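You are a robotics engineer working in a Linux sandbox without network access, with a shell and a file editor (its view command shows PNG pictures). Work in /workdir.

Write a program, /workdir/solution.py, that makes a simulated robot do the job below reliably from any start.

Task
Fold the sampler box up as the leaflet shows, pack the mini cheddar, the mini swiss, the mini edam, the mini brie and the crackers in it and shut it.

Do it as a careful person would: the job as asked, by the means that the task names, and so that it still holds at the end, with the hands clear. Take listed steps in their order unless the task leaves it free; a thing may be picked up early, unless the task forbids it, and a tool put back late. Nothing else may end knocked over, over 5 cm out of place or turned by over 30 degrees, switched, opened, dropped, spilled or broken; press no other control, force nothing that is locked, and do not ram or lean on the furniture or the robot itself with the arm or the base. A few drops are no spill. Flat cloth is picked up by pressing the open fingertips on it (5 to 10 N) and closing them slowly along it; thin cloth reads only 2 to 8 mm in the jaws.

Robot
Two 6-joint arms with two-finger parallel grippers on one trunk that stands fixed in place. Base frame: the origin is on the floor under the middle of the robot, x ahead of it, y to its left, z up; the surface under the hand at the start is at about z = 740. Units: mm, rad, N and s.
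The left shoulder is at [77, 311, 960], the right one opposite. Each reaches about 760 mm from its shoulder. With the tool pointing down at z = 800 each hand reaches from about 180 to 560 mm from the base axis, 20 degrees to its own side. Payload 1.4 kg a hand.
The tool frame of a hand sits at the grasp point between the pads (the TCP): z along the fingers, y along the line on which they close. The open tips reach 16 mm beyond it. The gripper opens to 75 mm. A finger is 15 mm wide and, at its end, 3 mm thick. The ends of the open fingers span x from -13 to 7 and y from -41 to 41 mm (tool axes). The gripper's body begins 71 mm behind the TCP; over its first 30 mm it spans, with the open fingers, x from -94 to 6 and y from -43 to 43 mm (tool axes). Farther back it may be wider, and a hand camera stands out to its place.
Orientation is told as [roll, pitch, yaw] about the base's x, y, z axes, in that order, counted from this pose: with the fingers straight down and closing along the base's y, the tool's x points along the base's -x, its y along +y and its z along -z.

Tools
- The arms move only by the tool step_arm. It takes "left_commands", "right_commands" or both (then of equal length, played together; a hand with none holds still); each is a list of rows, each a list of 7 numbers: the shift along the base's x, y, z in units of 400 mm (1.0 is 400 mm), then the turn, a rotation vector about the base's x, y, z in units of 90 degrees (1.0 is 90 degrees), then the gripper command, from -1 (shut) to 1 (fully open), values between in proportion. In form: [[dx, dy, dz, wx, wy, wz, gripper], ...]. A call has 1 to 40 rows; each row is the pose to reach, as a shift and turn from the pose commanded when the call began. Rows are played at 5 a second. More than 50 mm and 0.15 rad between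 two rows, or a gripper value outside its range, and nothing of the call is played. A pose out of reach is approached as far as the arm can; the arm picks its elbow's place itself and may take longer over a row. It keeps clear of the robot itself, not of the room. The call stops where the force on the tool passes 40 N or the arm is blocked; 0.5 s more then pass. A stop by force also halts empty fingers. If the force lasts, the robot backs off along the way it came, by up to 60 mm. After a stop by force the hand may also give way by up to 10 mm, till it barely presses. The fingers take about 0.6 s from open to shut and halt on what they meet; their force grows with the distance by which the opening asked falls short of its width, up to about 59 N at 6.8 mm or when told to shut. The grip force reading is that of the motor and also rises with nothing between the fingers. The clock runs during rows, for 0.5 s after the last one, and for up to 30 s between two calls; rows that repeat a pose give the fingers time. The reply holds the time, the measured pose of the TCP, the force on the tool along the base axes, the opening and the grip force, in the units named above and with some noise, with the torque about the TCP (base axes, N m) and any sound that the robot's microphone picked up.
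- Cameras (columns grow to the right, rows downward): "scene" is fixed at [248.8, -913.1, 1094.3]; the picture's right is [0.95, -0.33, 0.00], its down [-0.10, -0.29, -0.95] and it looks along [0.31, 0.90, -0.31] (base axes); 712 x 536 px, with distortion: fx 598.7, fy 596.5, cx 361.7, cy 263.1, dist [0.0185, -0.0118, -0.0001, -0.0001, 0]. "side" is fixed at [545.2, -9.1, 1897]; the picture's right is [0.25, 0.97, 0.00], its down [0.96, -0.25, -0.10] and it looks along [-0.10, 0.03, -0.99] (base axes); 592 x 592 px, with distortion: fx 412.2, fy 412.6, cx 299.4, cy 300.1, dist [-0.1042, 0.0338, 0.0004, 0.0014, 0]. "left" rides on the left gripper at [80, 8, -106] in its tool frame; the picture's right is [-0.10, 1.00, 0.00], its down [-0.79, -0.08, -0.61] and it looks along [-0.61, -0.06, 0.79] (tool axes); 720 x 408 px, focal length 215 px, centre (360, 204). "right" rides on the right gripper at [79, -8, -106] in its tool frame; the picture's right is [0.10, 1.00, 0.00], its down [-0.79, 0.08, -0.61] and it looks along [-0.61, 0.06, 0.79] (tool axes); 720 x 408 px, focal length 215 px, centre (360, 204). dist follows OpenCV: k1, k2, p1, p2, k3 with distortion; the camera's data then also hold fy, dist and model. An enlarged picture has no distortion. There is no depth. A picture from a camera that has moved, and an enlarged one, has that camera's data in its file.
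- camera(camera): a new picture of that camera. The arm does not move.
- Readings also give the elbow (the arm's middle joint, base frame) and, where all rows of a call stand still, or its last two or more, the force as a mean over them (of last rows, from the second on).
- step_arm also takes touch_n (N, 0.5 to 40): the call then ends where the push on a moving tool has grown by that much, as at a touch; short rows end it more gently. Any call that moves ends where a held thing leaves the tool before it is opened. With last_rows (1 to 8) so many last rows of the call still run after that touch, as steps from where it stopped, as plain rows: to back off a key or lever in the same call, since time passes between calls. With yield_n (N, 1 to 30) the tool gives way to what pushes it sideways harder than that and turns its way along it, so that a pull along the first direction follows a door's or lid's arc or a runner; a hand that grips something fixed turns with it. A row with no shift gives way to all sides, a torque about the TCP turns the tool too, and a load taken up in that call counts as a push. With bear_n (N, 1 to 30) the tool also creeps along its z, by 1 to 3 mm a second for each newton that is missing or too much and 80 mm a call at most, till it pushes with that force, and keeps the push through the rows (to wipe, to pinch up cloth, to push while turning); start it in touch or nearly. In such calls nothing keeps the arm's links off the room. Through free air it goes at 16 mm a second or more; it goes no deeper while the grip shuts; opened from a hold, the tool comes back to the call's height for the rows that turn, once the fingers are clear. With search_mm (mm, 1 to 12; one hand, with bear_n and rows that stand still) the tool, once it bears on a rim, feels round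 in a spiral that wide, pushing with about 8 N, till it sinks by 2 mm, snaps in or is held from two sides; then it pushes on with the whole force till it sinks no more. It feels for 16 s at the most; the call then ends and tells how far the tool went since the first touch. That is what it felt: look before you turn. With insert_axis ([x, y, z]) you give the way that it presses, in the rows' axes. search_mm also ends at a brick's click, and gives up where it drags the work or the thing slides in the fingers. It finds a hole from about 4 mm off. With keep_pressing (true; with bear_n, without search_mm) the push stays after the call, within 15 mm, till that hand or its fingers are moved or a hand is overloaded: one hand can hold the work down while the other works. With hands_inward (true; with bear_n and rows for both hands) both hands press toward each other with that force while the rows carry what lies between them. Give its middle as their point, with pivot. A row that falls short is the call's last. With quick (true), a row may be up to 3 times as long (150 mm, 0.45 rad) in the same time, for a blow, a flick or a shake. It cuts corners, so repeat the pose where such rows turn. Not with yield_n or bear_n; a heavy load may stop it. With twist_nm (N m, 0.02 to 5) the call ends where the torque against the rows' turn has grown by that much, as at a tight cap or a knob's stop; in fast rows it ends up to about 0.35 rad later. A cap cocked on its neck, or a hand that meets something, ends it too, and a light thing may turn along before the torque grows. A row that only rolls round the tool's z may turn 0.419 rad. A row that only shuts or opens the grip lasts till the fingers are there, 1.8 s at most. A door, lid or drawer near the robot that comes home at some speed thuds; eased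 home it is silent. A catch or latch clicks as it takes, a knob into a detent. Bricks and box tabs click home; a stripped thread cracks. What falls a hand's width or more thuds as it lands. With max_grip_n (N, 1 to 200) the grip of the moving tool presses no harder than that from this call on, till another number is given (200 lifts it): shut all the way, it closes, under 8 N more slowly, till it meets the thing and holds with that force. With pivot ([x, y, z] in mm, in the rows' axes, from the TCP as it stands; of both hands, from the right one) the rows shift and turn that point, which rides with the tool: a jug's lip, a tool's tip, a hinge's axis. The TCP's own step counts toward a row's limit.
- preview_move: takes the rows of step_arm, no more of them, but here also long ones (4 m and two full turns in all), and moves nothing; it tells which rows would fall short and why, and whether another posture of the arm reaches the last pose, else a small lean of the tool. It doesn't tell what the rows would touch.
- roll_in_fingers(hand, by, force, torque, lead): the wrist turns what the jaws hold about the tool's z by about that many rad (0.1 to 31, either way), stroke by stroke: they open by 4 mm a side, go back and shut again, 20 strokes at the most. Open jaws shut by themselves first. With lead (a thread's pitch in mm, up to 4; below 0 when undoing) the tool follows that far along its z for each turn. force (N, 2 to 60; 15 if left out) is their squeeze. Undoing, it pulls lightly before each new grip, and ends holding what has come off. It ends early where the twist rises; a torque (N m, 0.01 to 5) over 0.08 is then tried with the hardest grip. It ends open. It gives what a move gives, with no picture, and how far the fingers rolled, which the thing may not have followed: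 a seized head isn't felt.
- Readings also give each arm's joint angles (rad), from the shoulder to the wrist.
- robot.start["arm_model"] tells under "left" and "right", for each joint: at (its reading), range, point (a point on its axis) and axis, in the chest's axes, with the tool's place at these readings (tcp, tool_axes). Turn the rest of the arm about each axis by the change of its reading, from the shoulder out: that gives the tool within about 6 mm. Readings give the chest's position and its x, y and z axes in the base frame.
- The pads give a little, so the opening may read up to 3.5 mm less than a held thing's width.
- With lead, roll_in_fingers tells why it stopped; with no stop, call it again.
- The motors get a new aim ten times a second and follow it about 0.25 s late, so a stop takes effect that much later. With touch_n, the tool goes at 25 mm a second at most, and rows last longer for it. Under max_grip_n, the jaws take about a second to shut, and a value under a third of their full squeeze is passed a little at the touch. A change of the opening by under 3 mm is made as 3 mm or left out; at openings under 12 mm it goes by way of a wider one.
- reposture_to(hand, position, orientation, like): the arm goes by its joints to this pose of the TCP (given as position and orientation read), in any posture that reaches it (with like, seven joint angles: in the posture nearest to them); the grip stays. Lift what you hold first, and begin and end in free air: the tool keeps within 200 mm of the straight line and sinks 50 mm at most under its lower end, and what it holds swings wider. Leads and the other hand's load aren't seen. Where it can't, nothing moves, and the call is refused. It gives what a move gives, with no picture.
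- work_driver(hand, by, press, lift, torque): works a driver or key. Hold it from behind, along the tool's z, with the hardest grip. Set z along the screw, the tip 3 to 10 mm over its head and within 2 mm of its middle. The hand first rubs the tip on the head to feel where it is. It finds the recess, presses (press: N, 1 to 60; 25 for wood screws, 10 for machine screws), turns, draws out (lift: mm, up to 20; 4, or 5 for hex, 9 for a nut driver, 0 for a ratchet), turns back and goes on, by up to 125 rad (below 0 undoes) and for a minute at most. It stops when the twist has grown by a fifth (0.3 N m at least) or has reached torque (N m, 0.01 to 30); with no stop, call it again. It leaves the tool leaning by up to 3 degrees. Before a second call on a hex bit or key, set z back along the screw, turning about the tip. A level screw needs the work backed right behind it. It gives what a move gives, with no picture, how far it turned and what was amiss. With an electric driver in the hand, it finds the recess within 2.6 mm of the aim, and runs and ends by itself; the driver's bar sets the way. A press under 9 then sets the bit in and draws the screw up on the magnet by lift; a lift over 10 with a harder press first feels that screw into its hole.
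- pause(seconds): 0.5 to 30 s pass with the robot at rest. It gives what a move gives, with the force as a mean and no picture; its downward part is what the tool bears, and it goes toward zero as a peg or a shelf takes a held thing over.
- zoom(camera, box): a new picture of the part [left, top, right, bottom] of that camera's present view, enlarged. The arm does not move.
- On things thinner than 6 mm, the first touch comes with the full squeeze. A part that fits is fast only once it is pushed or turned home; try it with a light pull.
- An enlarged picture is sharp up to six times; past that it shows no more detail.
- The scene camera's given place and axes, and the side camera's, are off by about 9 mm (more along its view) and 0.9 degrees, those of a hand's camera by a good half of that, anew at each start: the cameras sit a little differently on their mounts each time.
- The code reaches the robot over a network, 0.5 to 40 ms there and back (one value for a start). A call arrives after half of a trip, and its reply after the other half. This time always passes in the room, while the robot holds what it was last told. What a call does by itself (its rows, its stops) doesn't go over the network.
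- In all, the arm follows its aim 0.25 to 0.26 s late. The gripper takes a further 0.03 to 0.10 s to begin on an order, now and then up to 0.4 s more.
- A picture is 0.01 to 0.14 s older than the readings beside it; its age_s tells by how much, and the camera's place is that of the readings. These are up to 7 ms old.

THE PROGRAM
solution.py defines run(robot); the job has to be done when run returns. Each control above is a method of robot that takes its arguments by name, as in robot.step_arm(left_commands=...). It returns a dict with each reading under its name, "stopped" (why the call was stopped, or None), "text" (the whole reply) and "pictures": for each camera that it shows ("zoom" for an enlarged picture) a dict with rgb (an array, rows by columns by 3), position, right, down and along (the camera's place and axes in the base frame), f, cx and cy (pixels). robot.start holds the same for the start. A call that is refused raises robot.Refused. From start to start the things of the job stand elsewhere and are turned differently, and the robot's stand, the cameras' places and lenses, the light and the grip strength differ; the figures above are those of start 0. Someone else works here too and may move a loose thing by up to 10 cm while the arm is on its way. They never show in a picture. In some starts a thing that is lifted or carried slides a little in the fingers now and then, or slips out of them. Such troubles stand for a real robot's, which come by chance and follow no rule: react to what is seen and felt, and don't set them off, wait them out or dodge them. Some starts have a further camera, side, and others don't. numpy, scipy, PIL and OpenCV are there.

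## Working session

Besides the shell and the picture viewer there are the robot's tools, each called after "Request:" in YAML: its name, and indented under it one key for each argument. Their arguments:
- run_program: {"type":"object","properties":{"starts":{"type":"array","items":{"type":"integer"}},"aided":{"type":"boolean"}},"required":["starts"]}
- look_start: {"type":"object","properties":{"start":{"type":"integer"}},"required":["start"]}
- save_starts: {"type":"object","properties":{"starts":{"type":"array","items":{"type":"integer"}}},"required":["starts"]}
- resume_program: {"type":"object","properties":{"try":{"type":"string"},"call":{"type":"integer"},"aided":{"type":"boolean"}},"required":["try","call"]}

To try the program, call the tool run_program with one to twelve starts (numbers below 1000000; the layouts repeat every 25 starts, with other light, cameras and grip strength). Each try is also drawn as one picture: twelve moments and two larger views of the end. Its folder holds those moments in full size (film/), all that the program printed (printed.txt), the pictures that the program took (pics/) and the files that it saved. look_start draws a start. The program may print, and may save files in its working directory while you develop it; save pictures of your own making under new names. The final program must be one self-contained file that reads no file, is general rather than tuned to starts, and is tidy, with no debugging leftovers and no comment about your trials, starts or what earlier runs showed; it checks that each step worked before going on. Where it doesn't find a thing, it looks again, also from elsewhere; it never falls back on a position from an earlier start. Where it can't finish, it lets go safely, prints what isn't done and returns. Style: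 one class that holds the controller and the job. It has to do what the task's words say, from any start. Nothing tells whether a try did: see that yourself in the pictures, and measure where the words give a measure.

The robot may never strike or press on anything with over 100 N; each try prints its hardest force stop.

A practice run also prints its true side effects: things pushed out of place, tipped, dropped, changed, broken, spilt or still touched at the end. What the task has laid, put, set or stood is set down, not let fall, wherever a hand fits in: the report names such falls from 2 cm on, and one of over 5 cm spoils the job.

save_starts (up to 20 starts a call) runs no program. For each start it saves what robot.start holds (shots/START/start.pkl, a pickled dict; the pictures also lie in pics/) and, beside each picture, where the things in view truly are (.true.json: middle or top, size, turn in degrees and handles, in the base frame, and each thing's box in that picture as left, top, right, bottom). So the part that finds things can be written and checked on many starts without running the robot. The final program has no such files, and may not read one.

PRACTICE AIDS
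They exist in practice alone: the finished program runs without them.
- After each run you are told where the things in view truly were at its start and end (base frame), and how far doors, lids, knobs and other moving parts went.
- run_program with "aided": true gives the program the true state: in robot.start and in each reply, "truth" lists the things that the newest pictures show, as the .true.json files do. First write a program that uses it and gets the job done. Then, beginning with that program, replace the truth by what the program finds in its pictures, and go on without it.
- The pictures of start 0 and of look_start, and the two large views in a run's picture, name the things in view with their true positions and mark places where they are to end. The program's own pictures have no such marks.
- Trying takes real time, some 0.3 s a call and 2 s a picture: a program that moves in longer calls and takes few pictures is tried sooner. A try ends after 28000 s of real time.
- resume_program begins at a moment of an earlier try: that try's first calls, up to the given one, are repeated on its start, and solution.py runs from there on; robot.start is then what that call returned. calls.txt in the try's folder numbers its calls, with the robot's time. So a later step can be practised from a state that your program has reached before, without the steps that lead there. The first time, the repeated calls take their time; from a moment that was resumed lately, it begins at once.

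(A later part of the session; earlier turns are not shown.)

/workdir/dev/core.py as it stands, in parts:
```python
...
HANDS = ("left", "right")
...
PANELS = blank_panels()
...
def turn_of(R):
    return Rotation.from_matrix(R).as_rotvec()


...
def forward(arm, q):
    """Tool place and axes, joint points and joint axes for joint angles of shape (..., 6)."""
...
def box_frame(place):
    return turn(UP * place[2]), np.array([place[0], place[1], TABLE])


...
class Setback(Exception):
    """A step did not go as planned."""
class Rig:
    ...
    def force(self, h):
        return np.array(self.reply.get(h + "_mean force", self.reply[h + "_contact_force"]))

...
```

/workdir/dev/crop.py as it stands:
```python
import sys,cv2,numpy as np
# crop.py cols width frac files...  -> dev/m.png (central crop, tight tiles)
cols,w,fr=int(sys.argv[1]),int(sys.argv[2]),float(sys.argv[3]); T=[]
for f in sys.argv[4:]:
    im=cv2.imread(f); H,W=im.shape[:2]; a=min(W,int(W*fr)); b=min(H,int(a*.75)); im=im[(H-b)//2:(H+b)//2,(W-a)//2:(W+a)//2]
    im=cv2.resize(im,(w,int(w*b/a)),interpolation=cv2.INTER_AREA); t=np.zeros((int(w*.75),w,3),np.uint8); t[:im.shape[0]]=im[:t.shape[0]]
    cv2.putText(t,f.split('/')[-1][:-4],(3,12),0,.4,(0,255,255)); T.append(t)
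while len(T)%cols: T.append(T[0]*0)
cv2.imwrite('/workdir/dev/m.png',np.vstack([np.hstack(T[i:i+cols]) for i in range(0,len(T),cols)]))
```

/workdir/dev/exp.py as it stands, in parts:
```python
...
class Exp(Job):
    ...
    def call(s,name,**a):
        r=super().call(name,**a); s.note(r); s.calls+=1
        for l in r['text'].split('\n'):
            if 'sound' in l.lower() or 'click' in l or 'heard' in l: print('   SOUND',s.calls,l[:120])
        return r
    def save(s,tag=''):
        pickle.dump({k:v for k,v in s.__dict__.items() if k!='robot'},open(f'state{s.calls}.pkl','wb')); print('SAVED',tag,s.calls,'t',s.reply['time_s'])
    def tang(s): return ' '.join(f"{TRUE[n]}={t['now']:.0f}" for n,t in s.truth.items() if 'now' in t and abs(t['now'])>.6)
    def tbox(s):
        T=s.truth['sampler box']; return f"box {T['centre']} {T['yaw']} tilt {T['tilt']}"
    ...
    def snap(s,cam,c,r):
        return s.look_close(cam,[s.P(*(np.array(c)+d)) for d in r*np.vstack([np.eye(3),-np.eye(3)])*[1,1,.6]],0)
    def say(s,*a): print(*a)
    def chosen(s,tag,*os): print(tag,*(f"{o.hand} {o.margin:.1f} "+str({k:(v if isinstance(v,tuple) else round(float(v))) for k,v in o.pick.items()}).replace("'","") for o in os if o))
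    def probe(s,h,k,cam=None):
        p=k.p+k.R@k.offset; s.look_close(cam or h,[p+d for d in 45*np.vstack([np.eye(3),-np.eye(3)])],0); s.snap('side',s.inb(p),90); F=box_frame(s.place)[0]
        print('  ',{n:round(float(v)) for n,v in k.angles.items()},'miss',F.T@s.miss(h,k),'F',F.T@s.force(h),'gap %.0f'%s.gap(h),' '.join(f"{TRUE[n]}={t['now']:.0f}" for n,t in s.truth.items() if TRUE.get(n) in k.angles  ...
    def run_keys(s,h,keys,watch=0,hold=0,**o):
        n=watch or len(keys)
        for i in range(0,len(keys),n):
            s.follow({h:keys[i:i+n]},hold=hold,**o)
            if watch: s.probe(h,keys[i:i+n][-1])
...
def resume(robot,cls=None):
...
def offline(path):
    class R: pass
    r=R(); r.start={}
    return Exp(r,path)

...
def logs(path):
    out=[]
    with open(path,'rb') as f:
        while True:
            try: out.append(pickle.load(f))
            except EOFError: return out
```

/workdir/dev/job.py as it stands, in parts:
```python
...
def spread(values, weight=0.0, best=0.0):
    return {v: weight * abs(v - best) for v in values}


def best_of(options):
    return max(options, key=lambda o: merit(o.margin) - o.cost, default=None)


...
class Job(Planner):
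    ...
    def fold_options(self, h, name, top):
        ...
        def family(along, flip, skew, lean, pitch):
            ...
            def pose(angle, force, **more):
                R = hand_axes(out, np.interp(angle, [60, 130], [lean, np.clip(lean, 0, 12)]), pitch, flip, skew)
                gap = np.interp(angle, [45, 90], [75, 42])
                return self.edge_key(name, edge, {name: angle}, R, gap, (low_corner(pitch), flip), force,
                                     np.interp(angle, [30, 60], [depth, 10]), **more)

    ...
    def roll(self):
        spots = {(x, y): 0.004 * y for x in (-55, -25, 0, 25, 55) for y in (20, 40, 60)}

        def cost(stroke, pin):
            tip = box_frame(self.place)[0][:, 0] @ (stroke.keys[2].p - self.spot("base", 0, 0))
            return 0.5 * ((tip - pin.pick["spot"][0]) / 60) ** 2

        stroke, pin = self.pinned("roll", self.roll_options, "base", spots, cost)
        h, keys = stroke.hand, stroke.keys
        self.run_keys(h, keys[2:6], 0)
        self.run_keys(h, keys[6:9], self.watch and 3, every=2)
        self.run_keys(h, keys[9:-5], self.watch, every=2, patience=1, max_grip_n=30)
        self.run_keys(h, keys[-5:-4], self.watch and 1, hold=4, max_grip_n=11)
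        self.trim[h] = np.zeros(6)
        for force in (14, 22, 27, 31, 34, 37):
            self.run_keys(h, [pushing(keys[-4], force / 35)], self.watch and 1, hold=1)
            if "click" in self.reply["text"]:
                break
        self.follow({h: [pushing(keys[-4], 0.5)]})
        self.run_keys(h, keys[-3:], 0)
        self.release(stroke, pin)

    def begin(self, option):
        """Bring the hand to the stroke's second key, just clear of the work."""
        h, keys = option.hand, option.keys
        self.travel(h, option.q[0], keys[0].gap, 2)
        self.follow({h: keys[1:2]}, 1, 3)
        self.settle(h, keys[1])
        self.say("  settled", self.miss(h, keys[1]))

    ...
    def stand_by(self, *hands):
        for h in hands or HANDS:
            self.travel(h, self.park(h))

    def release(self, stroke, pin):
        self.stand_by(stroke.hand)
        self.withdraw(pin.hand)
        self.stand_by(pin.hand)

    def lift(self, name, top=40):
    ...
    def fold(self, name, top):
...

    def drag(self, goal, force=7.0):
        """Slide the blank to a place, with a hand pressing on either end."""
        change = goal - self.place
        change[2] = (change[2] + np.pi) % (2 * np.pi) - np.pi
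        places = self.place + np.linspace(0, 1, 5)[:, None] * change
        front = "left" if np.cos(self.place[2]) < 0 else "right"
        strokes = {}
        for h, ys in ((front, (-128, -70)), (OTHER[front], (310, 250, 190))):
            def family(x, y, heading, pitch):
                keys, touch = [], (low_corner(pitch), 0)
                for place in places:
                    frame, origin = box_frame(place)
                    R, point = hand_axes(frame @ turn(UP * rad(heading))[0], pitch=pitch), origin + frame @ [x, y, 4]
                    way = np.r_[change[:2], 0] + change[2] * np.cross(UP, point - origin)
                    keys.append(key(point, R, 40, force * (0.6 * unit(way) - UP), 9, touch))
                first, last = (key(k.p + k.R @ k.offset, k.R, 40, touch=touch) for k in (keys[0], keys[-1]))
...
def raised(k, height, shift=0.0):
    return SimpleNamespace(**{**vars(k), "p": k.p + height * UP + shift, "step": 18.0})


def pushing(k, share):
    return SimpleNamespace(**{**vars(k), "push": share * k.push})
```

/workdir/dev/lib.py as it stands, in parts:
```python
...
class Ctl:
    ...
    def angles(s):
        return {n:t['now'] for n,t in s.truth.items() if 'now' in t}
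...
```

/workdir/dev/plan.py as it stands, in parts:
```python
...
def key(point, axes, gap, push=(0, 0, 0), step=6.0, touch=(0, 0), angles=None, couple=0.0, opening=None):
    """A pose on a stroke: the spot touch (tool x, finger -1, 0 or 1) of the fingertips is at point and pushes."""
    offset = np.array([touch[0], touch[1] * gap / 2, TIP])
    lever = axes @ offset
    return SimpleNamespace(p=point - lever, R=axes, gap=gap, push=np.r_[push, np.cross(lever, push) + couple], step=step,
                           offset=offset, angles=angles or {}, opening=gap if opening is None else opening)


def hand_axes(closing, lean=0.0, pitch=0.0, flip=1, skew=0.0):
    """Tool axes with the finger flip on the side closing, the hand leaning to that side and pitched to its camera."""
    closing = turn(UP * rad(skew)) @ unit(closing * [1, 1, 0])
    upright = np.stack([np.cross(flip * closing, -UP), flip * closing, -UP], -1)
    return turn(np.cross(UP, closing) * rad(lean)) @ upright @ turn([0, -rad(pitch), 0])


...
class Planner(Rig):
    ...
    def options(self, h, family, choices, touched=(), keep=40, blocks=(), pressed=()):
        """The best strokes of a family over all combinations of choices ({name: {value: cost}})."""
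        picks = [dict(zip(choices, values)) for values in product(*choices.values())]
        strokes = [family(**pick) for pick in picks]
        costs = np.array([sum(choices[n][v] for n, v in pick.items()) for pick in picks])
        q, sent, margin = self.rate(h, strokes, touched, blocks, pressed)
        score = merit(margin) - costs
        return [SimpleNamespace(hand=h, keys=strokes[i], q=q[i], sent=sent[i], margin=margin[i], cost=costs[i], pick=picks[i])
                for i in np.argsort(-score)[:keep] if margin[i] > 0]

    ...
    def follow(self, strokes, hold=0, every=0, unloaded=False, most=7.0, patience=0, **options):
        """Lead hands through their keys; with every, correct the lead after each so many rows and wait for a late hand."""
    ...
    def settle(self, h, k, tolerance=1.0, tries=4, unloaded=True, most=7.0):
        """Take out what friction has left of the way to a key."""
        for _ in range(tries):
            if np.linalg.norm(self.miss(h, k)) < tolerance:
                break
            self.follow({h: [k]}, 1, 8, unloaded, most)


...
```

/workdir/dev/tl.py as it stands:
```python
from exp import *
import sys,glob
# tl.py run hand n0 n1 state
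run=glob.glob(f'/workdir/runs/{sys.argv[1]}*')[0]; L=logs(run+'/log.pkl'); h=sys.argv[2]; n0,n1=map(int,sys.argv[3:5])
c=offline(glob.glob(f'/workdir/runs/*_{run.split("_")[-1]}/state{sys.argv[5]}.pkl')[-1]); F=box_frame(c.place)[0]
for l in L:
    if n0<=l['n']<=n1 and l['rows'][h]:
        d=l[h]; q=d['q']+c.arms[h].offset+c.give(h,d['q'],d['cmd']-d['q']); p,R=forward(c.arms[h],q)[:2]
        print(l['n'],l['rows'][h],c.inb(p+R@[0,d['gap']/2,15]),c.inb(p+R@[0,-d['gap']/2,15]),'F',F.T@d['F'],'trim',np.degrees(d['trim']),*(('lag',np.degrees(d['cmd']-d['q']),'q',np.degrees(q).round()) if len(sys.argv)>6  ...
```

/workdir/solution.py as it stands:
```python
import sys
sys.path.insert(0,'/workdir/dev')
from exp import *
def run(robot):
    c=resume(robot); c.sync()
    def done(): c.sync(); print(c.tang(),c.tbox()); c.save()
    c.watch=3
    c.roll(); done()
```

```bash
cd /workdir/dev; python3 - <<'E'
from exp import *
import glob
c=offline('/workdir/runs/049_start22/state654.pkl'); out=[]
for f in sorted(glob.glob('/workdir/runs/0[34]*_start22/log.pkl'))+glob.glob('/workdir/runs/05[015]*/log.pkl'):
    L=logs(f)
    for a,b in zip(L,L[1:]):
        for h in HANDS:
            if b['rows'][h]:
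                (c0,C0),(c1,C1),(q0,Q0),(q1,Q1)=(forward(c.nominal[h],x)[:2] for x in (a[h]['cmd'],b[h]['cmd'],a[h]['q'],b[h]['q']))
                s,m=np.linalg.norm(c1-c0),np.linalg.norm(q1-q0)
                if s>15 and m/s<.13: out.append((round(m/s,3),f[14:17],b['n'],b['rows'][h],round(s),round(m,1),round(np.linalg.norm(c1-q1)),round(np.degrees(np.linalg.norm(turn_of(C1@C0.T)))),round(np.linalg.norm(b[h]['F']))))
print('ratio run n rows shift moved err rot F')
for o in sorted(out)[:26]: print(*o)
E
```

```text
ratio run n rows shift moved err rot F
0.012 045 480 2 33 0.4 18 4 4
0.018 045 531 14 84 1.5 108 16 8
0.03 045 249 7 18 0.5 163 1 20
0.036 039 294 2 20 0.7 21 4 5
0.036 049 728 9 44 1.6 65 6 33
0.04 043 243 2 17 0.7 151 3 24
0.04 055 716 1 35 1.4 1 9 3
0.043 040 561 2 20 0.8 9 4 5
0.043 055 740 1 57 2.5 0 7 7
0.048 040 475 2 29 1.4 16 3 6
0.051 041 425 2 23 1.2 57 4 8
0.053 050 743 7 40 2.1 57 6 31
0.057 047 271 1 19 1.1 35 2 5
0.058 040 635 1 29 1.7 57 4 13
0.058 041 445 2 44 2.6 56 9 1
0.058 055 717 1 67 3.9 63 10 21
0.06 048 587 2 27 1.6 18 2 2
0.062 047 273 1 16 1.0 27 2 6
0.064 043 318 2 48 3.1 69 7 25
0.065 047 350 2 27 1.8 29 2 8
0.069 047 395 1 15 1.0 29 4 11
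0.069 048 597 1 24 1.6 12 2 3
0.071 045 486 2 34 2.4 18 4 1
0.072 042 425 2 42 3.0 11 6 1
0.075 046 266 1 28 2.1 93 6 9
0.077 051 695 1 17 1.4 5 3 3
```

```bash
cd /workdir; python3 - <<'E'
s=open('dev/job.py').read()
a=s.index("        self.run_keys(h, keys[-5:-4], self.watch and 1");b=s.index("        for force in (14, 22")
s=s[:a]+'''        self.trim[h] = np.zeros(6)
        self.run_keys(h, keys[-5:-4], self.watch and 1, hold=3)
        self.keep=(stroke,pin); self.save()
        self.press_tabs(stroke,pin)

    def press_tabs(self,stroke,pin):
        h, keys = stroke.hand, stroke.keys
        self.run_keys(h, keys[-5:-4], self.watch and 1, hold=2, max_grip_n=12)
'''+s[b:]
open('dev/job.py','w').write(s)
s=open('dev/exp.py').read()
s=s.replace("        return r\n    def save","        if r.get('stopped'): print('   STOP',s.calls,r['text'][:900] if 'blocked' in r['stopped'] else r['stopped'][:70])\n        return r\n    def save")
open('dev/exp.py','w').write(s)
E
sed -i 's/c.watch=3/c.watch=10/' solution.py
```

```text
(no output)
```

Request:
resume_program:
  try: "049_start22"
  call: 654
  aided: true

```text
start 22: the program crashed; ended at 598 s after 92 calls; force stops 0; side effects: sampler is still touched; sampler front is still touched; sampler inner is still touched; sampler roll is still touched; picture: runs/056_start22/film.png
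truly, at the start (base frame, mm): sampler box middle [417.0, -21.0, 741.0], turned 174.0 degrees; mini cheddar middle [511.0, 260.0, 751.0], turned 85.0 degrees; sampler box inside top [417.0, -23.0, 743.0], turned 174.0 degrees; mini swiss middle [404.0, -555.0, 751.0], turned -16.0 degrees; mini edam middle [383.0, 271.0, 751.0], turned -17.0 degrees; mini brie middle [673.0, 206.0, 751.0], turned -32.0 degrees; crackers middle [508.0, -542.0, 751.0], turned 56.0 degrees; sampler box right front ear middle [307.0, 118.0, 741.0], turned to -0.0 degrees (shut 90.0, open 0.0); sampler box right side middle [294.0, -9.0, 741.0], turned to 0.0 degrees (shut 90.0, open 0.0); sampler box front wall middle [430.0, 107.0, 741.0], turned to -0.0 degrees (shut 90.0, open 0.0); sampler box wall top middle [432.0, 136.0, 741.0], turned to -0.0 degrees (shut 90.0, open 0.0); sampler box inner wall middle [435.0, 166.0, 741.0], turned to 0.0 degrees (shut 90.0, open 0.0); sampler box lid flap middle [380.0, -389.0, 741.0], turned to 0.0 degrees (shut 90.0, open 0.0); sampler box right back ear middle [282.0, -136.0, 741.0], turned to 0.0 degrees (shut 90.0, open 0.0); sampler box left front ear middle [552.0, 94.0, 741.0], turned to -0.0 degrees (shut 90.0, open 0.0); sampler box left side middle [539.0, -33.0, 741.0], turned to 0.0 degrees (shut 90.0, open 0.0)
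truly, at the end (base frame, mm): sampler box middle [395.0, -24.0, 742.0], turned 178.0 degrees; mini cheddar middle [511.0, 260.0, 751.0], turned 85.0 degrees; sampler box inside top [395.0, -26.0, 743.0], turned 178.0 degrees; mini swiss middle [404.0, -555.0, 751.0], turned -16.0 degrees; mini edam middle [383.0, 271.0, 751.0], turned -17.0 degrees; mini brie middle [673.0, 206.0, 751.0], turned -32.0 degrees; crackers middle [508.0, -542.0, 751.0], turned 56.0 degrees; sampler box right front ear middle [331.0, 76.0, 769.0], turned to 89.8 degrees (shut 90.0, open 0.0); sampler box inner wall middle [398.0, 71.0, 771.0], turned to 115.4 degrees (shut 90.0, open 0.0); sampler box front wall middle [399.0, 77.0, 768.0], turned to 90.3 degrees (shut 90.0, open 0.0); sampler box wall top middle [399.0, 74.0, 796.0], turned to 64.3 degrees (shut 90.0, open 0.0); sampler box right back ear middle [324.0, -122.0, 769.0], turned to 86.0 degrees (shut 90.0, open 0.0); sampler box right side middle [298.0, -21.0, 768.0], turned to 88.1 degrees (shut 90.0, open 0.0); sampler box back wall middle [391.0, -152.0, 742.0], turned to 0.0 degrees (shut 90.0, open 0.0); sampler box left back ear middle [460.0, -126.0, 769.0], turned to 87.7 degrees (shut 90.0, open 0.0); sampler box left front ear middle [467.0, 72.0, 769.0], turned to 89.8 degrees (shut 90.0, open 0.0)
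truly, parts that move: sampler box right front ear turns from 90 (shut) to 0 (open) degrees: -0 at the start, -0 to 95.3 on the way, 89.8 at the end; sampler box right side turns from 90 (shut) to 0 (open) degrees: 0 at the start, 0 to 88.1 on the way, 88.1 at the end; sampler box front wall turns from 90 (shut) to 0 (open) degrees: -0 at the start, -0.7 to 91.3 on the way, 90.3 at the end; sampler box wall top turns from 90 (shut) to 0 (open) degrees: -0 at the start, -0 to 64.3 on the way, 64.3 at the end; sampler box inner wall turns from 90 (shut) to 0 (open) degrees: 0 at the start, 0 to 123.4 on the way, 115.4 at the end; sampler box lid flap turns from 90 (shut) to 0 (open) degrees: 0 at the start, 0 to 14.2 on the way, 14.2 at the end; sampler box right back ear turns from 90 (shut) to 0 (open) degrees: 0 at the start, 0 to 86 on the way, 86 at the end; sampler box left front ear turns from 90 (shut) to 0 (open) degrees: -0 at the start, -0 to 111.3 on the way, 89.8 at the end
=120 fear-=90 side-=87 
   {'front': 90, 'top': 90, 'inner': 90} miss [2.3 0.6 2.9] F [-6.7  1.  24.3] gap 9 fear+=90 side+=88 front=90 top=61 inner=119 fear-=90 side-=87 
   {'front': 90, 'top': 90, 'inner': 90} miss [2.  0.9 2.6] F [-8.3  1.3 28.1] gap 9 fear+=90 side+=88 front=90 top=61 inner=118 fear-=90 side-=87 
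   STOP 746 time_s: 598.2
left_position: [344.5, 74.8, 777.9]
left_orientation: [0.016, 0.417, 0.016]
left_contact_force: [-3.0, 0.6, 6.1]
left_torque: [-0.12, -1.55, 0.07]
left_finger_gap: 8.9
left_finger_force: 11.1
left_joint angles: [0.524, 1.065, 0.0, 1.185, 1.264, 1.375, 0.499]
left_elbow: [276.7, 175.0, 1087.9]
right_position: [363.7, -62.3, 762.3]
right_orientation: [0.035, 0.028, -0.738]
right_contact_force: [-1.0, -1.1, 5.1]
right_torque: [0.15, -0.14, -0.03]
right_finger_gap: 64.6
right_finger_force: 0.0
right_joint angles: [0.539, 0.714, 0.0, 1.775, 0.627, 1.534, 1.278]
right_elbow: [225.1, -200.9, 1159.9]
left joints allow a turn about the tool's z of: [1.047, -1.571]
chest position: [-0.4, 0.1, 960.0]
chest axes: [[1.0, 0.0, 0.0003], [0.0, 1.0, 0.0], [-0.0003, 0.0, 1.0]]
stops so far: 1
stopped in row 2 (left hand): the arm was blocked; the commanded pose is now the measured one
Traceback (most recent call last):
  File "solution.py", line 8, in run
    c.roll(); done()
    ~~~~~~^^
  File "/workdir/dev/job.py", line 203, in roll
    self.press_tabs(stroke,pin)
    ~~~~~~~~~~~~~~~^^^^^^^^^^^^
  File "/workdir/dev/job.py", line 209, in press_tabs
    self.run_keys(h, [pushing(keys[-4], force / 35)], self.watch and 1, hold=1)
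    ~~~~~~~~~~~~~^^^^^^^^^^^^^^^^^^^^^^^^^^^^^^^^^^^^^^^^^^^^^^^^^^^^^^^^^^^^^^
  File "/workdir/dev/exp.py", line 44, in run_keys
    s.follow({h:keys[i:i+n]},hold=hold,**o)
    ~~~~~~~~^^^^^^^^^^^^^^^^^^^^^^^^^^^^^^^
  File "/workdir/dev/plan.py", line 176, in follow
    self.play(plans, hold * (rows[-1] == count - 1), **options)
    ~~~~~~~~~^^^^^^^^^^^^^^^^^^^^^^^^^^^^^^^^^^^^^^^^^^^^^^^^^^
  File "/workdir/dev/exp.py", line 54, in play
    try: super().play(plans,hold,**o)
         ~~~~~~~~~~~~^^^^^^^^^^^^^^^^
  File "/workdir/dev/core.py", line 459, in play
    raise Setback(stopped)
core.Setback: stopped in row 2 (left hand): the arm was blocked; the commanded pose is now the measured one
```

```bash
cd /workdir; ls runs/056_start22/*.pkl; python3 - <<'E'
s=open('dev/job.py').read()
a=s.index("        for force in (14, 22");b=s.index("        self.release(stroke, pin)",a)
s=s[:a]+'''        for k in (pushing(keys[-4], 1.0), keys[-3]):
            with suppress(Setback):
                self.follow({h: [k]}, 2)
            self.say(self.force(h))
        self.probe(h, keys[-3])
        self.run_keys(h, keys[-2:], 0)
'''+s[b:]
s="from contextlib import suppress\n"+s
open('dev/job.py','w').write(s)
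s=open('dev/core.py').read()
s=s.replace("""                    raise Setback(stopped)
                for h in set""","""                    self.pushes, self.trim = ({h: np.zeros(6) for h in HANDS} for _ in range(2))
                    raise Setback(stopped)
                for h in set""")
open('dev/core.py','w').write(s)
s=open('dev/exp.py').read()
s=s.replace("r['text'][:900] if 'blocked' in r['stopped'] else r['stopped'][:70]","r['stopped'][:90]")
open('dev/exp.py','w').write(s)
E
cat > solution.py <<'E'
import sys
sys.path.insert(0,'/workdir/dev')
from exp import *
def run(robot):
    c=resume(robot)
    def done(): c.sync(); print(c.tang(),c.tbox()); c.save()
    c.press_tabs(*c.keep); done()
    c.snap('scene',(0,0,30),170)
E
```

```text
runs/056_start22/log.pkl
runs/056_start22/state724.pkl
```

Request:
resume_program:
  try: "056_start22"
  call: 724
  aided: true

```text
start 22: the program ran to its end; ended at 608 s after 20 calls; force stops 0; side effects: none; picture: runs/057_start22/film.png
truly, at the start (base frame, mm): sampler box middle [417.0, -21.0, 741.0], turned 174.0 degrees; mini cheddar middle [511.0, 260.0, 751.0], turned 85.0 degrees; sampler box inside top [417.0, -23.0, 743.0], turned 174.0 degrees; mini swiss middle [404.0, -555.0, 751.0], turned -16.0 degrees; mini edam middle [383.0, 271.0, 751.0], turned -17.0 degrees; mini brie middle [673.0, 206.0, 751.0], turned -32.0 degrees; crackers middle [508.0, -542.0, 751.0], turned 56.0 degrees; sampler box right front ear middle [307.0, 118.0, 741.0], turned to -0.0 degrees (shut 90.0, open 0.0); sampler box right side middle [294.0, -9.0, 741.0], turned to 0.0 degrees (shut 90.0, open 0.0); sampler box front wall middle [430.0, 107.0, 741.0], turned to -0.0 degrees (shut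 90.0, open 0.0); sampler box wall top middle [432.0, 136.0, 741.0], turned to -0.0 degrees (shut 90.0, open 0.0); sampler box inner wall middle [435.0, 166.0, 741.0], turned to 0.0 degrees (shut 90.0, open 0.0); sampler box lid flap middle [380.0, -389.0, 741.0], turned to 0.0 degrees (shut 90.0, open 0.0); sampler box right back ear middle [282.0, -136.0, 741.0], turned to 0.0 degrees (shut 90.0, open 0.0); sampler box left front ear middle [552.0, 94.0, 741.0], turned to -0.0 degrees (shut 90.0, open 0.0); sampler box left side middle [539.0, -33.0, 741.0], turned to 0.0 degrees (shut 90.0, open 0.0)
truly, at the end (base frame, mm): sampler box middle [395.0, -24.0, 742.0], turned 178.0 degrees; mini cheddar middle [511.0, 260.0, 751.0], turned 85.0 degrees; sampler box inside top [395.0, -26.0, 743.0], turned 178.0 degrees; mini swiss middle [404.0, -555.0, 751.0], turned -16.0 degrees; mini edam middle [383.0, 271.0, 751.0], turned -17.0 degrees; mini brie middle [673.0, 206.0, 751.0], turned -32.0 degrees; crackers middle [508.0, -542.0, 751.0], turned 56.0 degrees; sampler box lid flap middle [383.0, -393.0, 747.0], turned to 14.2 degrees (shut 90.0, open 0.0); sampler box right lid wing middle [274.0, -275.0, 742.0], turned to 0.0 degrees (shut 90.0, open 0.0); sampler box lid middle [387.0, -276.0, 741.0], turned to 0.0 degrees (shut 90.0, open 0.0); sampler box left lid wing middle [500.0, -283.0, 742.0], turned to 0.1 degrees (shut 90.0, open 0.0); sampler box right back ear middle [324.0, -124.0, 769.0], turned to 83.4 degrees (shut 90.0, open 0.0); sampler box back wall middle [391.0, -153.0, 741.0], turned to -0.0 degrees (shut 90.0, open 0.0); sampler box left back ear middle [460.0, -126.0, 769.0], turned to 87.7 degrees (shut 90.0, open 0.0)
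truly, parts that move: sampler box right front ear turns from 90 (shut) to 0 (open) degrees: -0 at the start, -0 to 95.3 on the way, 89.6 at the end; sampler box right side turns from 90 (shut) to 0 (open) degrees: 0 at the start, 0 to 88.8 on the way, 88.8 at the end; sampler box front wall turns from 90 (shut) to 0 (open) degrees: -0 at the start, -0.7 to 91.3 on the way, 89.6 at the end; sampler box wall top turns from 90 (shut) to 0 (open) degrees: -0 at the start, -0 to 81.3 on the way, 79.6 at the end; sampler box inner wall turns from 90 (shut) to 0 (open) degrees: 0 at the start, 0 to 123.4 on the way, 99.5 at the end; sampler box lid flap turns from 90 (shut) to 0 (open) degrees: 0 at the start, 0 to 14.2 on the way, 14.2 at the end; sampler box right back ear turns from 90 (shut) to 0 (open) degrees: 0 at the start, 0 to 86 on the way, 83.4 at the end; sampler box left front ear turns from 90 (shut) to 0 (open) degrees: -0 at the start, -0 to 111.3 on the way, 89.6 at the end
   {'front': 90, 'top': 90, 'inner': 90} miss [0.7 0.8 6.2] F [-1.6 -0.1  7.5] gap 9 fear+=90 side+=88 front=90 top=57 inner=121 fear-=90 side-=87 
   SOUND 730 heard: click, click
   STOP 730 stopped in row 7 (left hand): the arm was blocked; the commanded pose is now the measured 
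[ 7.3 -0.9 35.8]
[ 4.4 -1.8  3. ]
   {'front': 90, 'top': 90, 'inner': 90} miss [ 2.1 -0.4  0.5] F [-4.5  1.6  3. ] gap 9 fear+=90 side+=89 front=90 top=81 inner=99 fear-=90 side-=87 
fear+=90 side+=89 front=90 top=80 inner=100 flap=14 bear+=83 fear-=90 side-=89 bear-=88 box [395.0, -24.0, 742.0] 178.0 tilt 0
SAVED  743 t 607.5
```

```bash
cd /workdir
python3 - <<'E'
s=open('dev/job.py').read()
s=s.replace("for h, ys in ((front, (-128, -70)),","for h, ys in ((front, (-128, -70) if self.angles['front'] < 20 else (-30, 10)),")
open('dev/job.py','w').write(s)
E
cat > solution.py <<'E'
import sys
sys.path.insert(0,'/workdir/dev')
from exp import *
def run(robot):
    c=resume(robot)
    def done(): c.sync(); print(' '.join(x for x in c.tang().split() if x[:2] in('wi','fl','li','ba')),c.tbox()); c.save()
    c.drag(np.array([390,90,rad(180)])); done()
    for n in ('wing+','wing-'): c.lift(n,45); done()
    for n in ('wing-','wing+','flap'): c.fold(n,174); done()
E
```

```text
(no output)
```

Request:
resume_program:
  try: "057_start22"
  call: 743
  aided: true

```text
start 22: the program crashed; ended at 630 s after 15 calls; force stops 0; side effects: none; picture: runs/058_start22/film.png
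truly, at the start (base frame, mm): sampler box middle [417.0, -21.0, 741.0], turned 174.0 degrees; mini cheddar middle [511.0, 260.0, 751.0], turned 85.0 degrees; sampler box inside top [417.0, -23.0, 743.0], turned 174.0 degrees; mini swiss middle [404.0, -555.0, 751.0], turned -16.0 degrees; mini edam middle [383.0, 271.0, 751.0], turned -17.0 degrees; mini brie middle [673.0, 206.0, 751.0], turned -32.0 degrees; crackers middle [508.0, -542.0, 751.0], turned 56.0 degrees; sampler box right front ear middle [307.0, 118.0, 741.0], turned to -0.0 degrees (shut 90.0, open 0.0); sampler box right side middle [294.0, -9.0, 741.0], turned to 0.0 degrees (shut 90.0, open 0.0); sampler box front wall middle [430.0, 107.0, 741.0], turned to -0.0 degrees (shut 90.0, open 0.0); sampler box wall top middle [432.0, 136.0, 741.0], turned to -0.0 degrees (shut 90.0, open 0.0); sampler box inner wall middle [435.0, 166.0, 741.0], turned to 0.0 degrees (shut 90.0, open 0.0); sampler box lid flap middle [380.0, -389.0, 741.0], turned to 0.0 degrees (shut 90.0, open 0.0); sampler box right back ear middle [282.0, -136.0, 741.0], turned to 0.0 degrees (shut 90.0, open 0.0); sampler box left front ear middle [552.0, 94.0, 741.0], turned to -0.0 degrees (shut 90.0, open 0.0); sampler box left side middle [539.0, -33.0, 741.0], turned to 0.0 degrees (shut 90.0, open 0.0)
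truly, at the end (base frame, mm): sampler box middle [398.0, 63.0, 742.0], turned 179.0 degrees; mini cheddar middle [511.0, 260.0, 751.0], turned 85.0 degrees; sampler box inside top [398.0, 62.0, 743.0], turned 179.0 degrees; mini swiss middle [404.0, -555.0, 751.0], turned -16.0 degrees; mini edam middle [383.0, 271.0, 751.0], turned -17.0 degrees; mini brie middle [673.0, 206.0, 751.0], turned -32.0 degrees; crackers middle [508.0, -542.0, 751.0], turned 56.0 degrees; sampler box lid flap middle [394.0, -306.0, 747.0], turned to 14.2 degrees (shut 90.0, open 0.0); sampler box right lid wing middle [282.0, -190.0, 742.0], turned to 0.1 degrees (shut 90.0, open 0.0); sampler box right front ear middle [331.0, 163.0, 769.0], turned to 89.6 degrees (shut 90.0, open 0.0); sampler box wall top middle [399.0, 162.0, 795.0], turned to 79.6 degrees (shut 90.0, open 0.0); sampler box lid middle [395.0, -188.0, 741.0], turned to 0.1 degrees (shut 90.0, open 0.0); sampler box front wall middle [399.0, 165.0, 768.0], turned to 89.6 degrees (shut 90.0, open 0.0); sampler box inner wall middle [399.0, 158.0, 770.0], turned to 99.5 degrees (shut 90.0, open 0.0); sampler box left lid wing middle [508.0, -193.0, 742.0], turned to 0.1 degrees (shut 90.0, open 0.0)
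truly, parts that move: sampler box right front ear turns from 90 (shut) to 0 (open) degrees: -0 at the start, -0 to 90 on the way, 89.6 at the end; sampler box right side turns from 90 (shut) to 0 (open) degrees: 0 at the start, 0 to 88.8 on the way, 88.8 at the end; sampler box front wall turns from 90 (shut) to 0 (open) degrees: -0 at the start, -0 to 90.6 on the way, 89.6 at the end; sampler box wall top turns from 90 (shut) to 0 (open) degrees: -0 at the start, -0 to 81.3 on the way, 79.6 at the end; sampler box inner wall turns from 90 (shut) to 0 (open) degrees: 0 at the start, 0 to 123.4 on the way, 99.5 at the end; sampler box lid flap turns from 90 (shut) to 0 (open) degrees: 0 at the start, 0 to 14.2 on the way, 14.2 at the end; sampler box right back ear turns from 90 (shut) to 0 (open) degrees: 0 at the start, 0 to 86 on the way, 83.4 at the end; sampler box left front ear turns from 90 (shut) to 0 (open) degrees: -0 at the start, -0 to -0 on the way, -0 at the end
drag left 1.0 {x: 50, y: -30, heading: 90, pitch: 15} right 5.3 {x: 0, y: 310, heading: 60, pitch: 0}
  miss [array([ 2.8, -3.7,  0.5]), array([-2.1,  0.7,  1. ])]
flap=14 box [398.0, 63.0, 742.0] 179.0 tilt 0
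SAVED  758 t 629.7
Traceback (most recent call last):
  File "solution.py", line 8, in run
    for n in ('wing+','wing-'): c.lift(n,45); done()
                                ~~~~~~^^^^^^
  File "/workdir/dev/job.py", line 241, in lift
    stroke = best_of([o for h in HANDS for o in self.pinch_options(h, name, top)])
                                                ~~~~~~~~~~~~~~~~~~^^^^^^^^^^^^^^
  File "/workdir/dev/job.py", line 70, in pinch_options
    return self.options(h, family, {"along": spread(hinges, 0.001), "flip": spread((1, -1)),
           ~~~~~~~~~~~~^^^^^^^^^^^^^^^^^^^^^^^^^^^^^^^^^^^^^^^^^^^^^^^^^^^^^^^^^^^^^^^^^^^^^
  File "/workdir/dev/plan.py", line 112, in options
    q, sent, margin = self.rate(h, strokes, touched, blocks, pressed)
                      ~~~~~~~~~^^^^^^^^^^^^^^^^^^^^^^^^^^^^^^^^^^^^^^
  File "/workdir/dev/plan.py", line 85, in rate
    shape = (len(strokes), len(strokes[0]))
                               ~~~~~~~^^^
IndexError: list index out of range
```

```bash
cd /workdir; python3 - <<'E'
s=open('dev/job.py').read()
s=s.replace("    def drag(self, goal",'''    def shift_box(self, goal):
        """Slide the folded box to a place by its front wall."""
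        change = goal - self.place
        change[2] = (change[2] + np.pi) % (2 * np.pi) - np.pi
        frames = [box_frame(self.place + u * change) for u in np.linspace(0, 1, 4)]

        def family(along, flip, pitch):
            def astride(i, gap, **more):
                frame, origin = frames[i]
                return key(origin + frame @ [along, -98.3, 34], hand_axes(-frame[:, 1], 0, pitch, flip), gap, **more)

            return ([raised(astride(0, 40), 60), raised(astride(0, 40), 30), astride(0, 40, step=12)]
                    + [astride(i, 9, opening=0, step=10) for i in range(4)] + [astride(3, 40), raised(astride(3, 40), 60)])

        choices = {"along": spread((-40, 0, 40), 0.005), "flip": spread((1, -1)), "pitch": spread((-15, 0, 15, 30), 0.01)}
        stroke = best_of([o for h in HANDS for o in self.options(h, family, choices, pressed=tuple(PANELS))])
        self.chosen("shift", stroke)
        h, keys = stroke.hand, stroke.keys
        self.begin(stroke)
        self.follow({h: keys[2:3]}, 1, 4)
        self.follow({h: keys[3:4]}, 4, max_grip_n=15)
        self.follow({h: keys[4:-2]}, 0, 3)
        self.settle(h, keys[-3], 1.5, 2)
        self.follow({h: keys[-2:-1]}, 2)
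        self.follow({h: keys[-1:]})
        self.place = goal
        self.stand_by(h)

    def drag(self, goal''')
open('dev/job.py','w').write(s)
s=open('dev/plan.py').read()
s=s.replace("        strokes = [family(**pick) for pick in picks]\n","        if not picks:\n            return []\n        strokes = [family(**pick) for pick in picks]\n")
open('dev/plan.py','w').write(s)
E
sed -i 's/c.drag(np.array(\[390,90,rad(180)\]))/c.shift_box(np.array([418,110,rad(180)]))/' solution.py
```

```text
(no output)
```

Request:
resume_program:
  try: "058_start22"
  call: 758
  aided: true

```text
start 22: the program crashed; ended at 727 s after 105 calls; force stops 0; side effects: sampler lid is still touched; picture: runs/059_start22/film.png
truly, at the start (base frame, mm): sampler box middle [417.0, -21.0, 741.0], turned 174.0 degrees; mini cheddar middle [511.0, 260.0, 751.0], turned 85.0 degrees; sampler box inside top [417.0, -23.0, 743.0], turned 174.0 degrees; mini swiss middle [404.0, -555.0, 751.0], turned -16.0 degrees; mini edam middle [383.0, 271.0, 751.0], turned -17.0 degrees; mini brie middle [673.0, 206.0, 751.0], turned -32.0 degrees; crackers middle [508.0, -542.0, 751.0], turned 56.0 degrees; sampler box right front ear middle [307.0, 118.0, 741.0], turned to -0.0 degrees (shut 90.0, open 0.0); sampler box right side middle [294.0, -9.0, 741.0], turned to 0.0 degrees (shut 90.0, open 0.0); sampler box front wall middle [430.0, 107.0, 741.0], turned to -0.0 degrees (shut 90.0, open 0.0); sampler box wall top middle [432.0, 136.0, 741.0], turned to -0.0 degrees (shut 90.0, open 0.0); sampler box inner wall middle [435.0, 166.0, 741.0], turned to 0.0 degrees (shut 90.0, open 0.0); sampler box lid flap middle [380.0, -389.0, 741.0], turned to 0.0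 degrees (shut 90.0, open 0.0); sampler box right back ear middle [282.0, -136.0, 741.0], turned to 0.0 degrees (shut 90.0, open 0.0); sampler box left front ear middle [552.0, 94.0, 741.0], turned to -0.0 degrees (shut 90.0, open 0.0); sampler box left side middle [539.0, -33.0, 741.0], turned to 0.0 degrees (shut 90.0, open 0.0)
truly, at the end (base frame, mm): sampler box middle [417.0, 113.0, 742.0], turned 179.0 degrees; mini cheddar middle [511.0, 260.0, 751.0], turned 85.0 degrees; sampler box inside top [417.0, 111.0, 743.0], turned 179.0 degrees; mini swiss middle [404.0, -555.0, 751.0], turned -16.0 degrees; mini edam middle [383.0, 271.0, 751.0], turned -17.0 degrees; mini brie middle [673.0, 206.0, 751.0], turned -32.0 degrees; crackers middle [508.0, -542.0, 751.0], turned 56.0 degrees; sampler box right lid wing middle [301.0, -141.0, 742.0], turned to 1.4 degrees (shut 90.0, open 0.0); sampler box left lid wing middle [514.0, -143.0, 761.0], turned to 67.0 degrees (shut 90.0, open 0.0); sampler box lid middle [414.0, -139.0, 741.0], turned to 0.0 degrees (shut 90.0, open 0.0); sampler box lid flap middle [413.0, -257.0, 747.0], turned to 14.2 degrees (shut 90.0, open 0.0); sampler box back wall middle [416.0, -16.0, 742.0], turned to -0.1 degrees (shut 90.0, open 0.0); sampler box right back ear middle [348.0, 12.0, 769.0], turned to 83.4 degrees (shut 90.0, open 0.0); sampler box left back ear middle [484.0, 12.0, 769.0], turned to 87.5 degrees (shut 90.0, open 0.0); sampler box right side middle [320.0, 114.0, 768.0], turned to 88.8 degrees (shut 90.0, open 0.0); sampler box left side middle [514.0, 111.0, 768.0], turned to 88.8 degrees (shut 90.0, open 0.0)
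truly, parts that move: sampler box right front ear turns from 90 (shut) to 0 (open) degrees: -0 at the start, -0 to 89.6 on the way, 89.6 at the end; sampler box right side turns from 90 (shut) to 0 (open) degrees: 0 at the start, 0 to 88.8 on the way, 88.8 at the end; sampler box front wall turns from 90 (shut) to 0 (open) degrees: -0 at the start, -0 to 89.7 on the way, 89.6 at the end; sampler box wall top turns from 90 (shut) to 0 (open) degrees: -0 at the start, -0 to 79.6 on the way, 78.2 at the end; sampler box inner wall turns from 90 (shut) to 0 (open) degrees: 0 at the start, 0 to 101.1 on the way, 100.9 at the end; sampler box lid flap turns from 90 (shut) to 0 (open) degrees: 0 at the start, 0 to 14.2 on the way, 14.2 at the end; sampler box right back ear turns from 90 (shut) to 0 (open) degrees: 0 at the start, 0 to 83.4 on the way, 83.4 at the end; sampler box left front ear turns from 90 (shut) to 0 (open) degrees: -0 at the start, -0 to -0 on the way, -0 at the end
shift left 2.1 {along: 0, flip: 1, pitch: 0}
  settled [ 0.1 -1.1  0.2]
flap=14 box [419.0, 113.0, 742.0] -180.0 tilt 0
SAVED  787 t 649.5
lift wing+ right 1.8 {along: 220, flip: 1, pitch: 0}
  settled [ 0.5  0.2 -0.5]
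   {'wing+': 22} miss [ 0.5 -2.2  0.4] F [ 0.3 -0.3 -1.6] gap 75 wing+=1 
flap=14 wing+=1 box [417.0, 113.0, 742.0] 180.0 tilt 0
SAVED  808 t 671.2
lift wing- right 2.5 {along: 289, flip: 1, pitch: 0}
  settled [ 0.5 -0.6 -1. ]
   {'wing-': 22} miss [-0.1  0.4 -0.9] F [ 0.  -0.3 -1.4] gap 75 wing-=8 
flap=14 wing+=1 wing-=8 box [417.0, 112.0, 742.0] 179.0 tilt 0
SAVED  833 t 693.3
fold wing- 1.6 right 0.7 {along: 266, flip: 1, skew: 0, lean: 5, pitch: 0} left 1.4 {spot: (55, 251), heading: 72, pitch: -15}
  settled [-0.4 -0.5  0.6]
Traceback (most recent call last):
  File "solution.py", line 9, in run
    for n in ('wing-','wing+','flap'): c.fold(n,174); done()
                                       ~~~~~~^^^^^^^
  File "/workdir/dev/job.py", line 274, in fold
    self.run_keys(stroke.hand, stroke.keys[7:-7], 2*self.watch, every=2, patience=2)
    ~~~~~~~~~~~~~^^^^^^^^^^^^^^^^^^^^^^^^^^^^^^^^^^^^^^^^^^^^^^^^^^^^^^^^^^^^^^^^^^^
  File "/workdir/dev/exp.py", line 44, in run_keys
    s.follow({h:keys[i:i+n]},hold=hold,**o)
    ~~~~~~~~^^^^^^^^^^^^^^^^^^^^^^^^^^^^^^^
  File "/workdir/dev/plan.py", line 186, in follow
    raise Setback("the hand is held off its way")
core.Setback: the hand is held off its way
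```

```bash
cd /workdir/dev; grep -h "wing" ../runs/059_start22/printed.txt | head -0; python3 tl.py 059 right 790 806 787 | cut -c1-150; echo; python3 tl.py 059 right 812 830 808 | cut -c1-150;echo; python3 tl.py 059 right 838 870 833 1| cut -c1-220; cd ..; python3 dev/crop.py 2 640 1 $(ls runs/059_start22/film/*.png | tail -2)
```

```text
791 3 [152.3 218.1  33.9] [ 77.4 217.7  37. ] F [ 1.  -0.6 -0.1] trim [-0.4  0.3 -1.3  1.1  0.  -0.1]
793 3 [147.8 220.6   5. ] [ 72.9 221.    8.7] F [-0.8  0.1  0.6] trim [-0.5  0.1 -1.   0.9  0.  -0.1]
795 1 [146.7 220.2   6. ] [ 71.8 220.6   9.8] F [-0.5  0.5 -1.3] trim [-0.3 -0.  -1.2  1.3  0.  -0.1]
797 1 [148.2 219.4   5.9] [ 73.3 219.5   9.5] F [-1.3 -0.8 -0.6] trim [-0.1 -0.1 -1.2  1.4  0.  -0.1]
799 7 [149.4 219.6   1.3] [ 75.  219.5   4.5] F [-4.4  0.2 22.9] trim [-0.  -0.2 -1.1  1.5  0.  -0.1]
801 1 [138.7 220.    0.7] [ 76.6 219.8   3.1] F [ 2.1 -0.1 28.1] trim [-0.  -0.2 -1.1  1.5  0.  -0.1]
803 16 [147.1 218.1  86.5] [ 74.4 217.5  69.4] F [ 0.3 -0.3 -1.6] trim [-0.  -0.2 -1.1  1.5  0.  -0.1]

812 3 [-144.9  289.8   31.9] [-70.3 289.7  36.9] F [-0.4  0.4  0.7] trim [-0.3 -0.2 -0.6  0.2 -0.1 -0.1]
814 3 [-150.4  289.     9.1] [-75.8 289.2  11.9] F [-0.8  0.1  0.4] trim [-0.1 -0.6 -0.  -0.6 -0.1 -0.1]
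816 1 [-149.2  289.7    5.4] [-74.6 289.4   8.9] F [ 2.2  0.7 -0.5] trim [-0.2 -0.3 -0.2 -0.2 -0.1  0.4]
818 1 [-149.   289.3    5. ] [-74.4 288.9   8.6] F [-0.9 -0.4 -1.6] trim [-0.2 -0.5 -0.2 -0.1 -0.1  0.2]
820 1 [-148.7  289.5    5.4] [-74.1 290.    9. ] F [-4.3 -0.7 -1. ] trim [-0.2 -0.6 -0.2 -0.  -0.1  0. ]
822 1 [-149.   289.9    5.4] [-74.4 289.9   9. ] F [-3.8 -0.4 -1.6] trim [-0.2 -0.8 -0.1 -0.  -0.1  0.3]
824 7 [-149.1  289.8    1.7] [-75.1 289.6   4.5] F [ 4.9  0.1 20.7] trim [-0.2 -0.9  0.1 -0.  -0.1  0.4]
826 1 [-137.9  290.1    2.1] [-76.1 289.8   4.2] F [-2.  -0.2 23.3] trim [-0.2 -0.9  0.1 -0.  -0.1  0.4]
828 16 [-146.6  290.    86.3] [-73.9 289.7  68.1] F [ 0.  -0.3 -1.4] trim [-0.2 -0.9  0.1 -0.  -0.1  0.4]

839 16 [-141.8  265.2   61.1] [-67.2 265.6  68.7] F [ 4.2  0.6 -0.3] trim [0. 0. 0. 0. 0. 0.] lag [ 0.1  1.  -0.6 -0.8 -0.8  0.9] q [ 12.  57.  58.  72.  89. 102.]
841 3 [-142.2  264.7   33.5] [-67.5 265.1  40.7] F [-0.6 -1.2  1.4] trim [-0.1 -0.5  0.  -0.3 -0.1  0.1] lag [-0.5  1.3  0.5 -1.  -0.3  0.3] q [ 12.  58.  62.  66.  89. 102.]
843 3 [-144.7  266.8    2.2] [-70.1 266.8   8.8] F [-0.2 -0.1  2.8] trim [-0.2 -0.3 -0.1 -0.5 -0.1  0.1] lag [-0.2  1.3  0.5 -1.1 -0.4  0.2] q [ 11.  61.  64.  61.  89. 102.]
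845 1 [-144.5  267.1    2. ] [-69.9 267.1   8.7] F [2.5 0.2 3.5] trim [-0.2 -0.2 -0.1 -0.6 -0.1  0.1] lag [-0.2  1.4  0.3 -1.3 -0.3  0.2] q [ 11.  61.  64.  61.  89. 102.]
847 1 [-145.1  267.5    1.9] [-70.5 267.4   8.5] F [3.2 1.3 2.7] trim [-0.2 -0.1 -0.1 -0.8 -0.1  0.1] lag [ 0.2  1.5 -0.8 -1.3 -0.2  0.1] q [ 11.  61.  64.  61.  89. 102.]
849 1 [-144.7  266.8    1.9] [-70.1 266.7   8.5] F [4.4 0.9 3.4] trim [-0.1 -0.1 -0.2 -0.8 -0.1  0.1] lag [ 0.2  1.5 -0.9 -1.2 -0.1  0.1] q [ 11.  61.  64.  61.  89. 102.]
851 7 [-128.5  267.4   26.4] [-60.4 266.8  30.3] F [-8.1 -0.9 -3.1] trim [-0.   0.  -0.3 -0.8 -0.1  0.1] lag [ 1.2 -2.2  1.5  7.6 -1.8 -0.5] q [ 12.  54.  73.  57.  89. 103.]
853 2 [-123.5  267.2   31.7] [-62.8 266.7  34.6] F [-9.3  0.4 -0.7] trim [-0.   0.  -0.3 -0.8 -0.1  0.1] lag [ 1.2 -1.5  1.6 10.4 -2.2 -1.3] q [ 12.  52.  74.  57.  89. 103.]
855 1 [-122.5  267.2   32.7] [-61.5 266.7  35.7] F [-8.   0.9  0.7] trim [ 0.2  0.1 -0.2  0.8 -0.1  0.1] lag [ 1.3 -0.8  1.4 11.6 -2.9 -2.5] q [ 12.  52.  74.  57.  89. 103.]
857 1 [-121.   266.9   34.5] [-60.1 266.5  37.8] F [-6.1  1.7  2.5] trim [ 0.4  0.1 -0.2  2.2 -0.1 -0.1] lag [ 1.4  1.7  1.4 12.4 -2.6 -2.6] q [ 12.  52.  74.  58.  89. 103.]
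859 2 [-58.7 267.1  34.3] [-16.  267.6  43.4] F [-3.7 -0.6  0.7] trim [ 0.5  0.3 -0.2  3.1 -0.1 -0.2] lag [ 0.8  0.   1.4  7.3 -1.4 -1.1] q [ 13.  50.  79.  64.  88. 103.]
861 1 [-26.6 273.4  20.1] [ 14.4 273.8  34.5] F [2.2 1.3 0.8] trim [-0.   0.4 -0.9 -1.4  0.7 -0.1] lag [-0.2  0.9 -1.7 -0.7  0.5 -0.5] q [ 13.  52.  80.  69.  88. 103.]
863 1 [-70.5 264.9  30.9] [-27.6 265.8  38.4] F [ 0.1 -0.6 -0.5] trim [-0.7 -1.  -2.4 -8.9  1.   0.4] lag [-0.5 -2.  -1.3 -1.5  0.6  0. ] q [ 13.  50.  78.  62.  88. 103.]
```

View /workdir/dev/m.png

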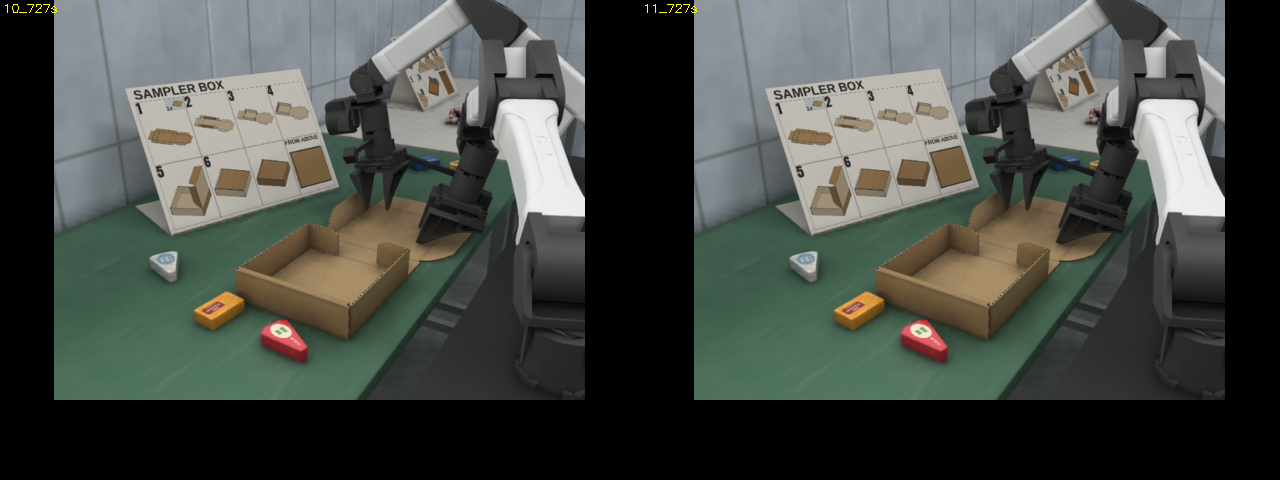

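```bash
cd /workdir; python3 - <<'E'
s=open('dev/job.py').read()
s=s.replace("np.interp(angle, [30, 60], [depth, 10]), **more)","np.interp(angle + lean, [75, 100], [depth, 10]), **more)")
open('dev/job.py','w').write(s)
E
cat > solution.py <<'E'
import sys
sys.path.insert(0,'/workdir/dev')
from exp import *
def run(robot):
    c=resume(robot)
    def done(): c.sync(); print(' '.join(x for x in c.tang().split() if x[:2] in('wi','fl','li','ba')),c.tbox()); c.save()
    c.watch=1
    c.lift('wing+',45); done()
E
```

```text
(no output)
```

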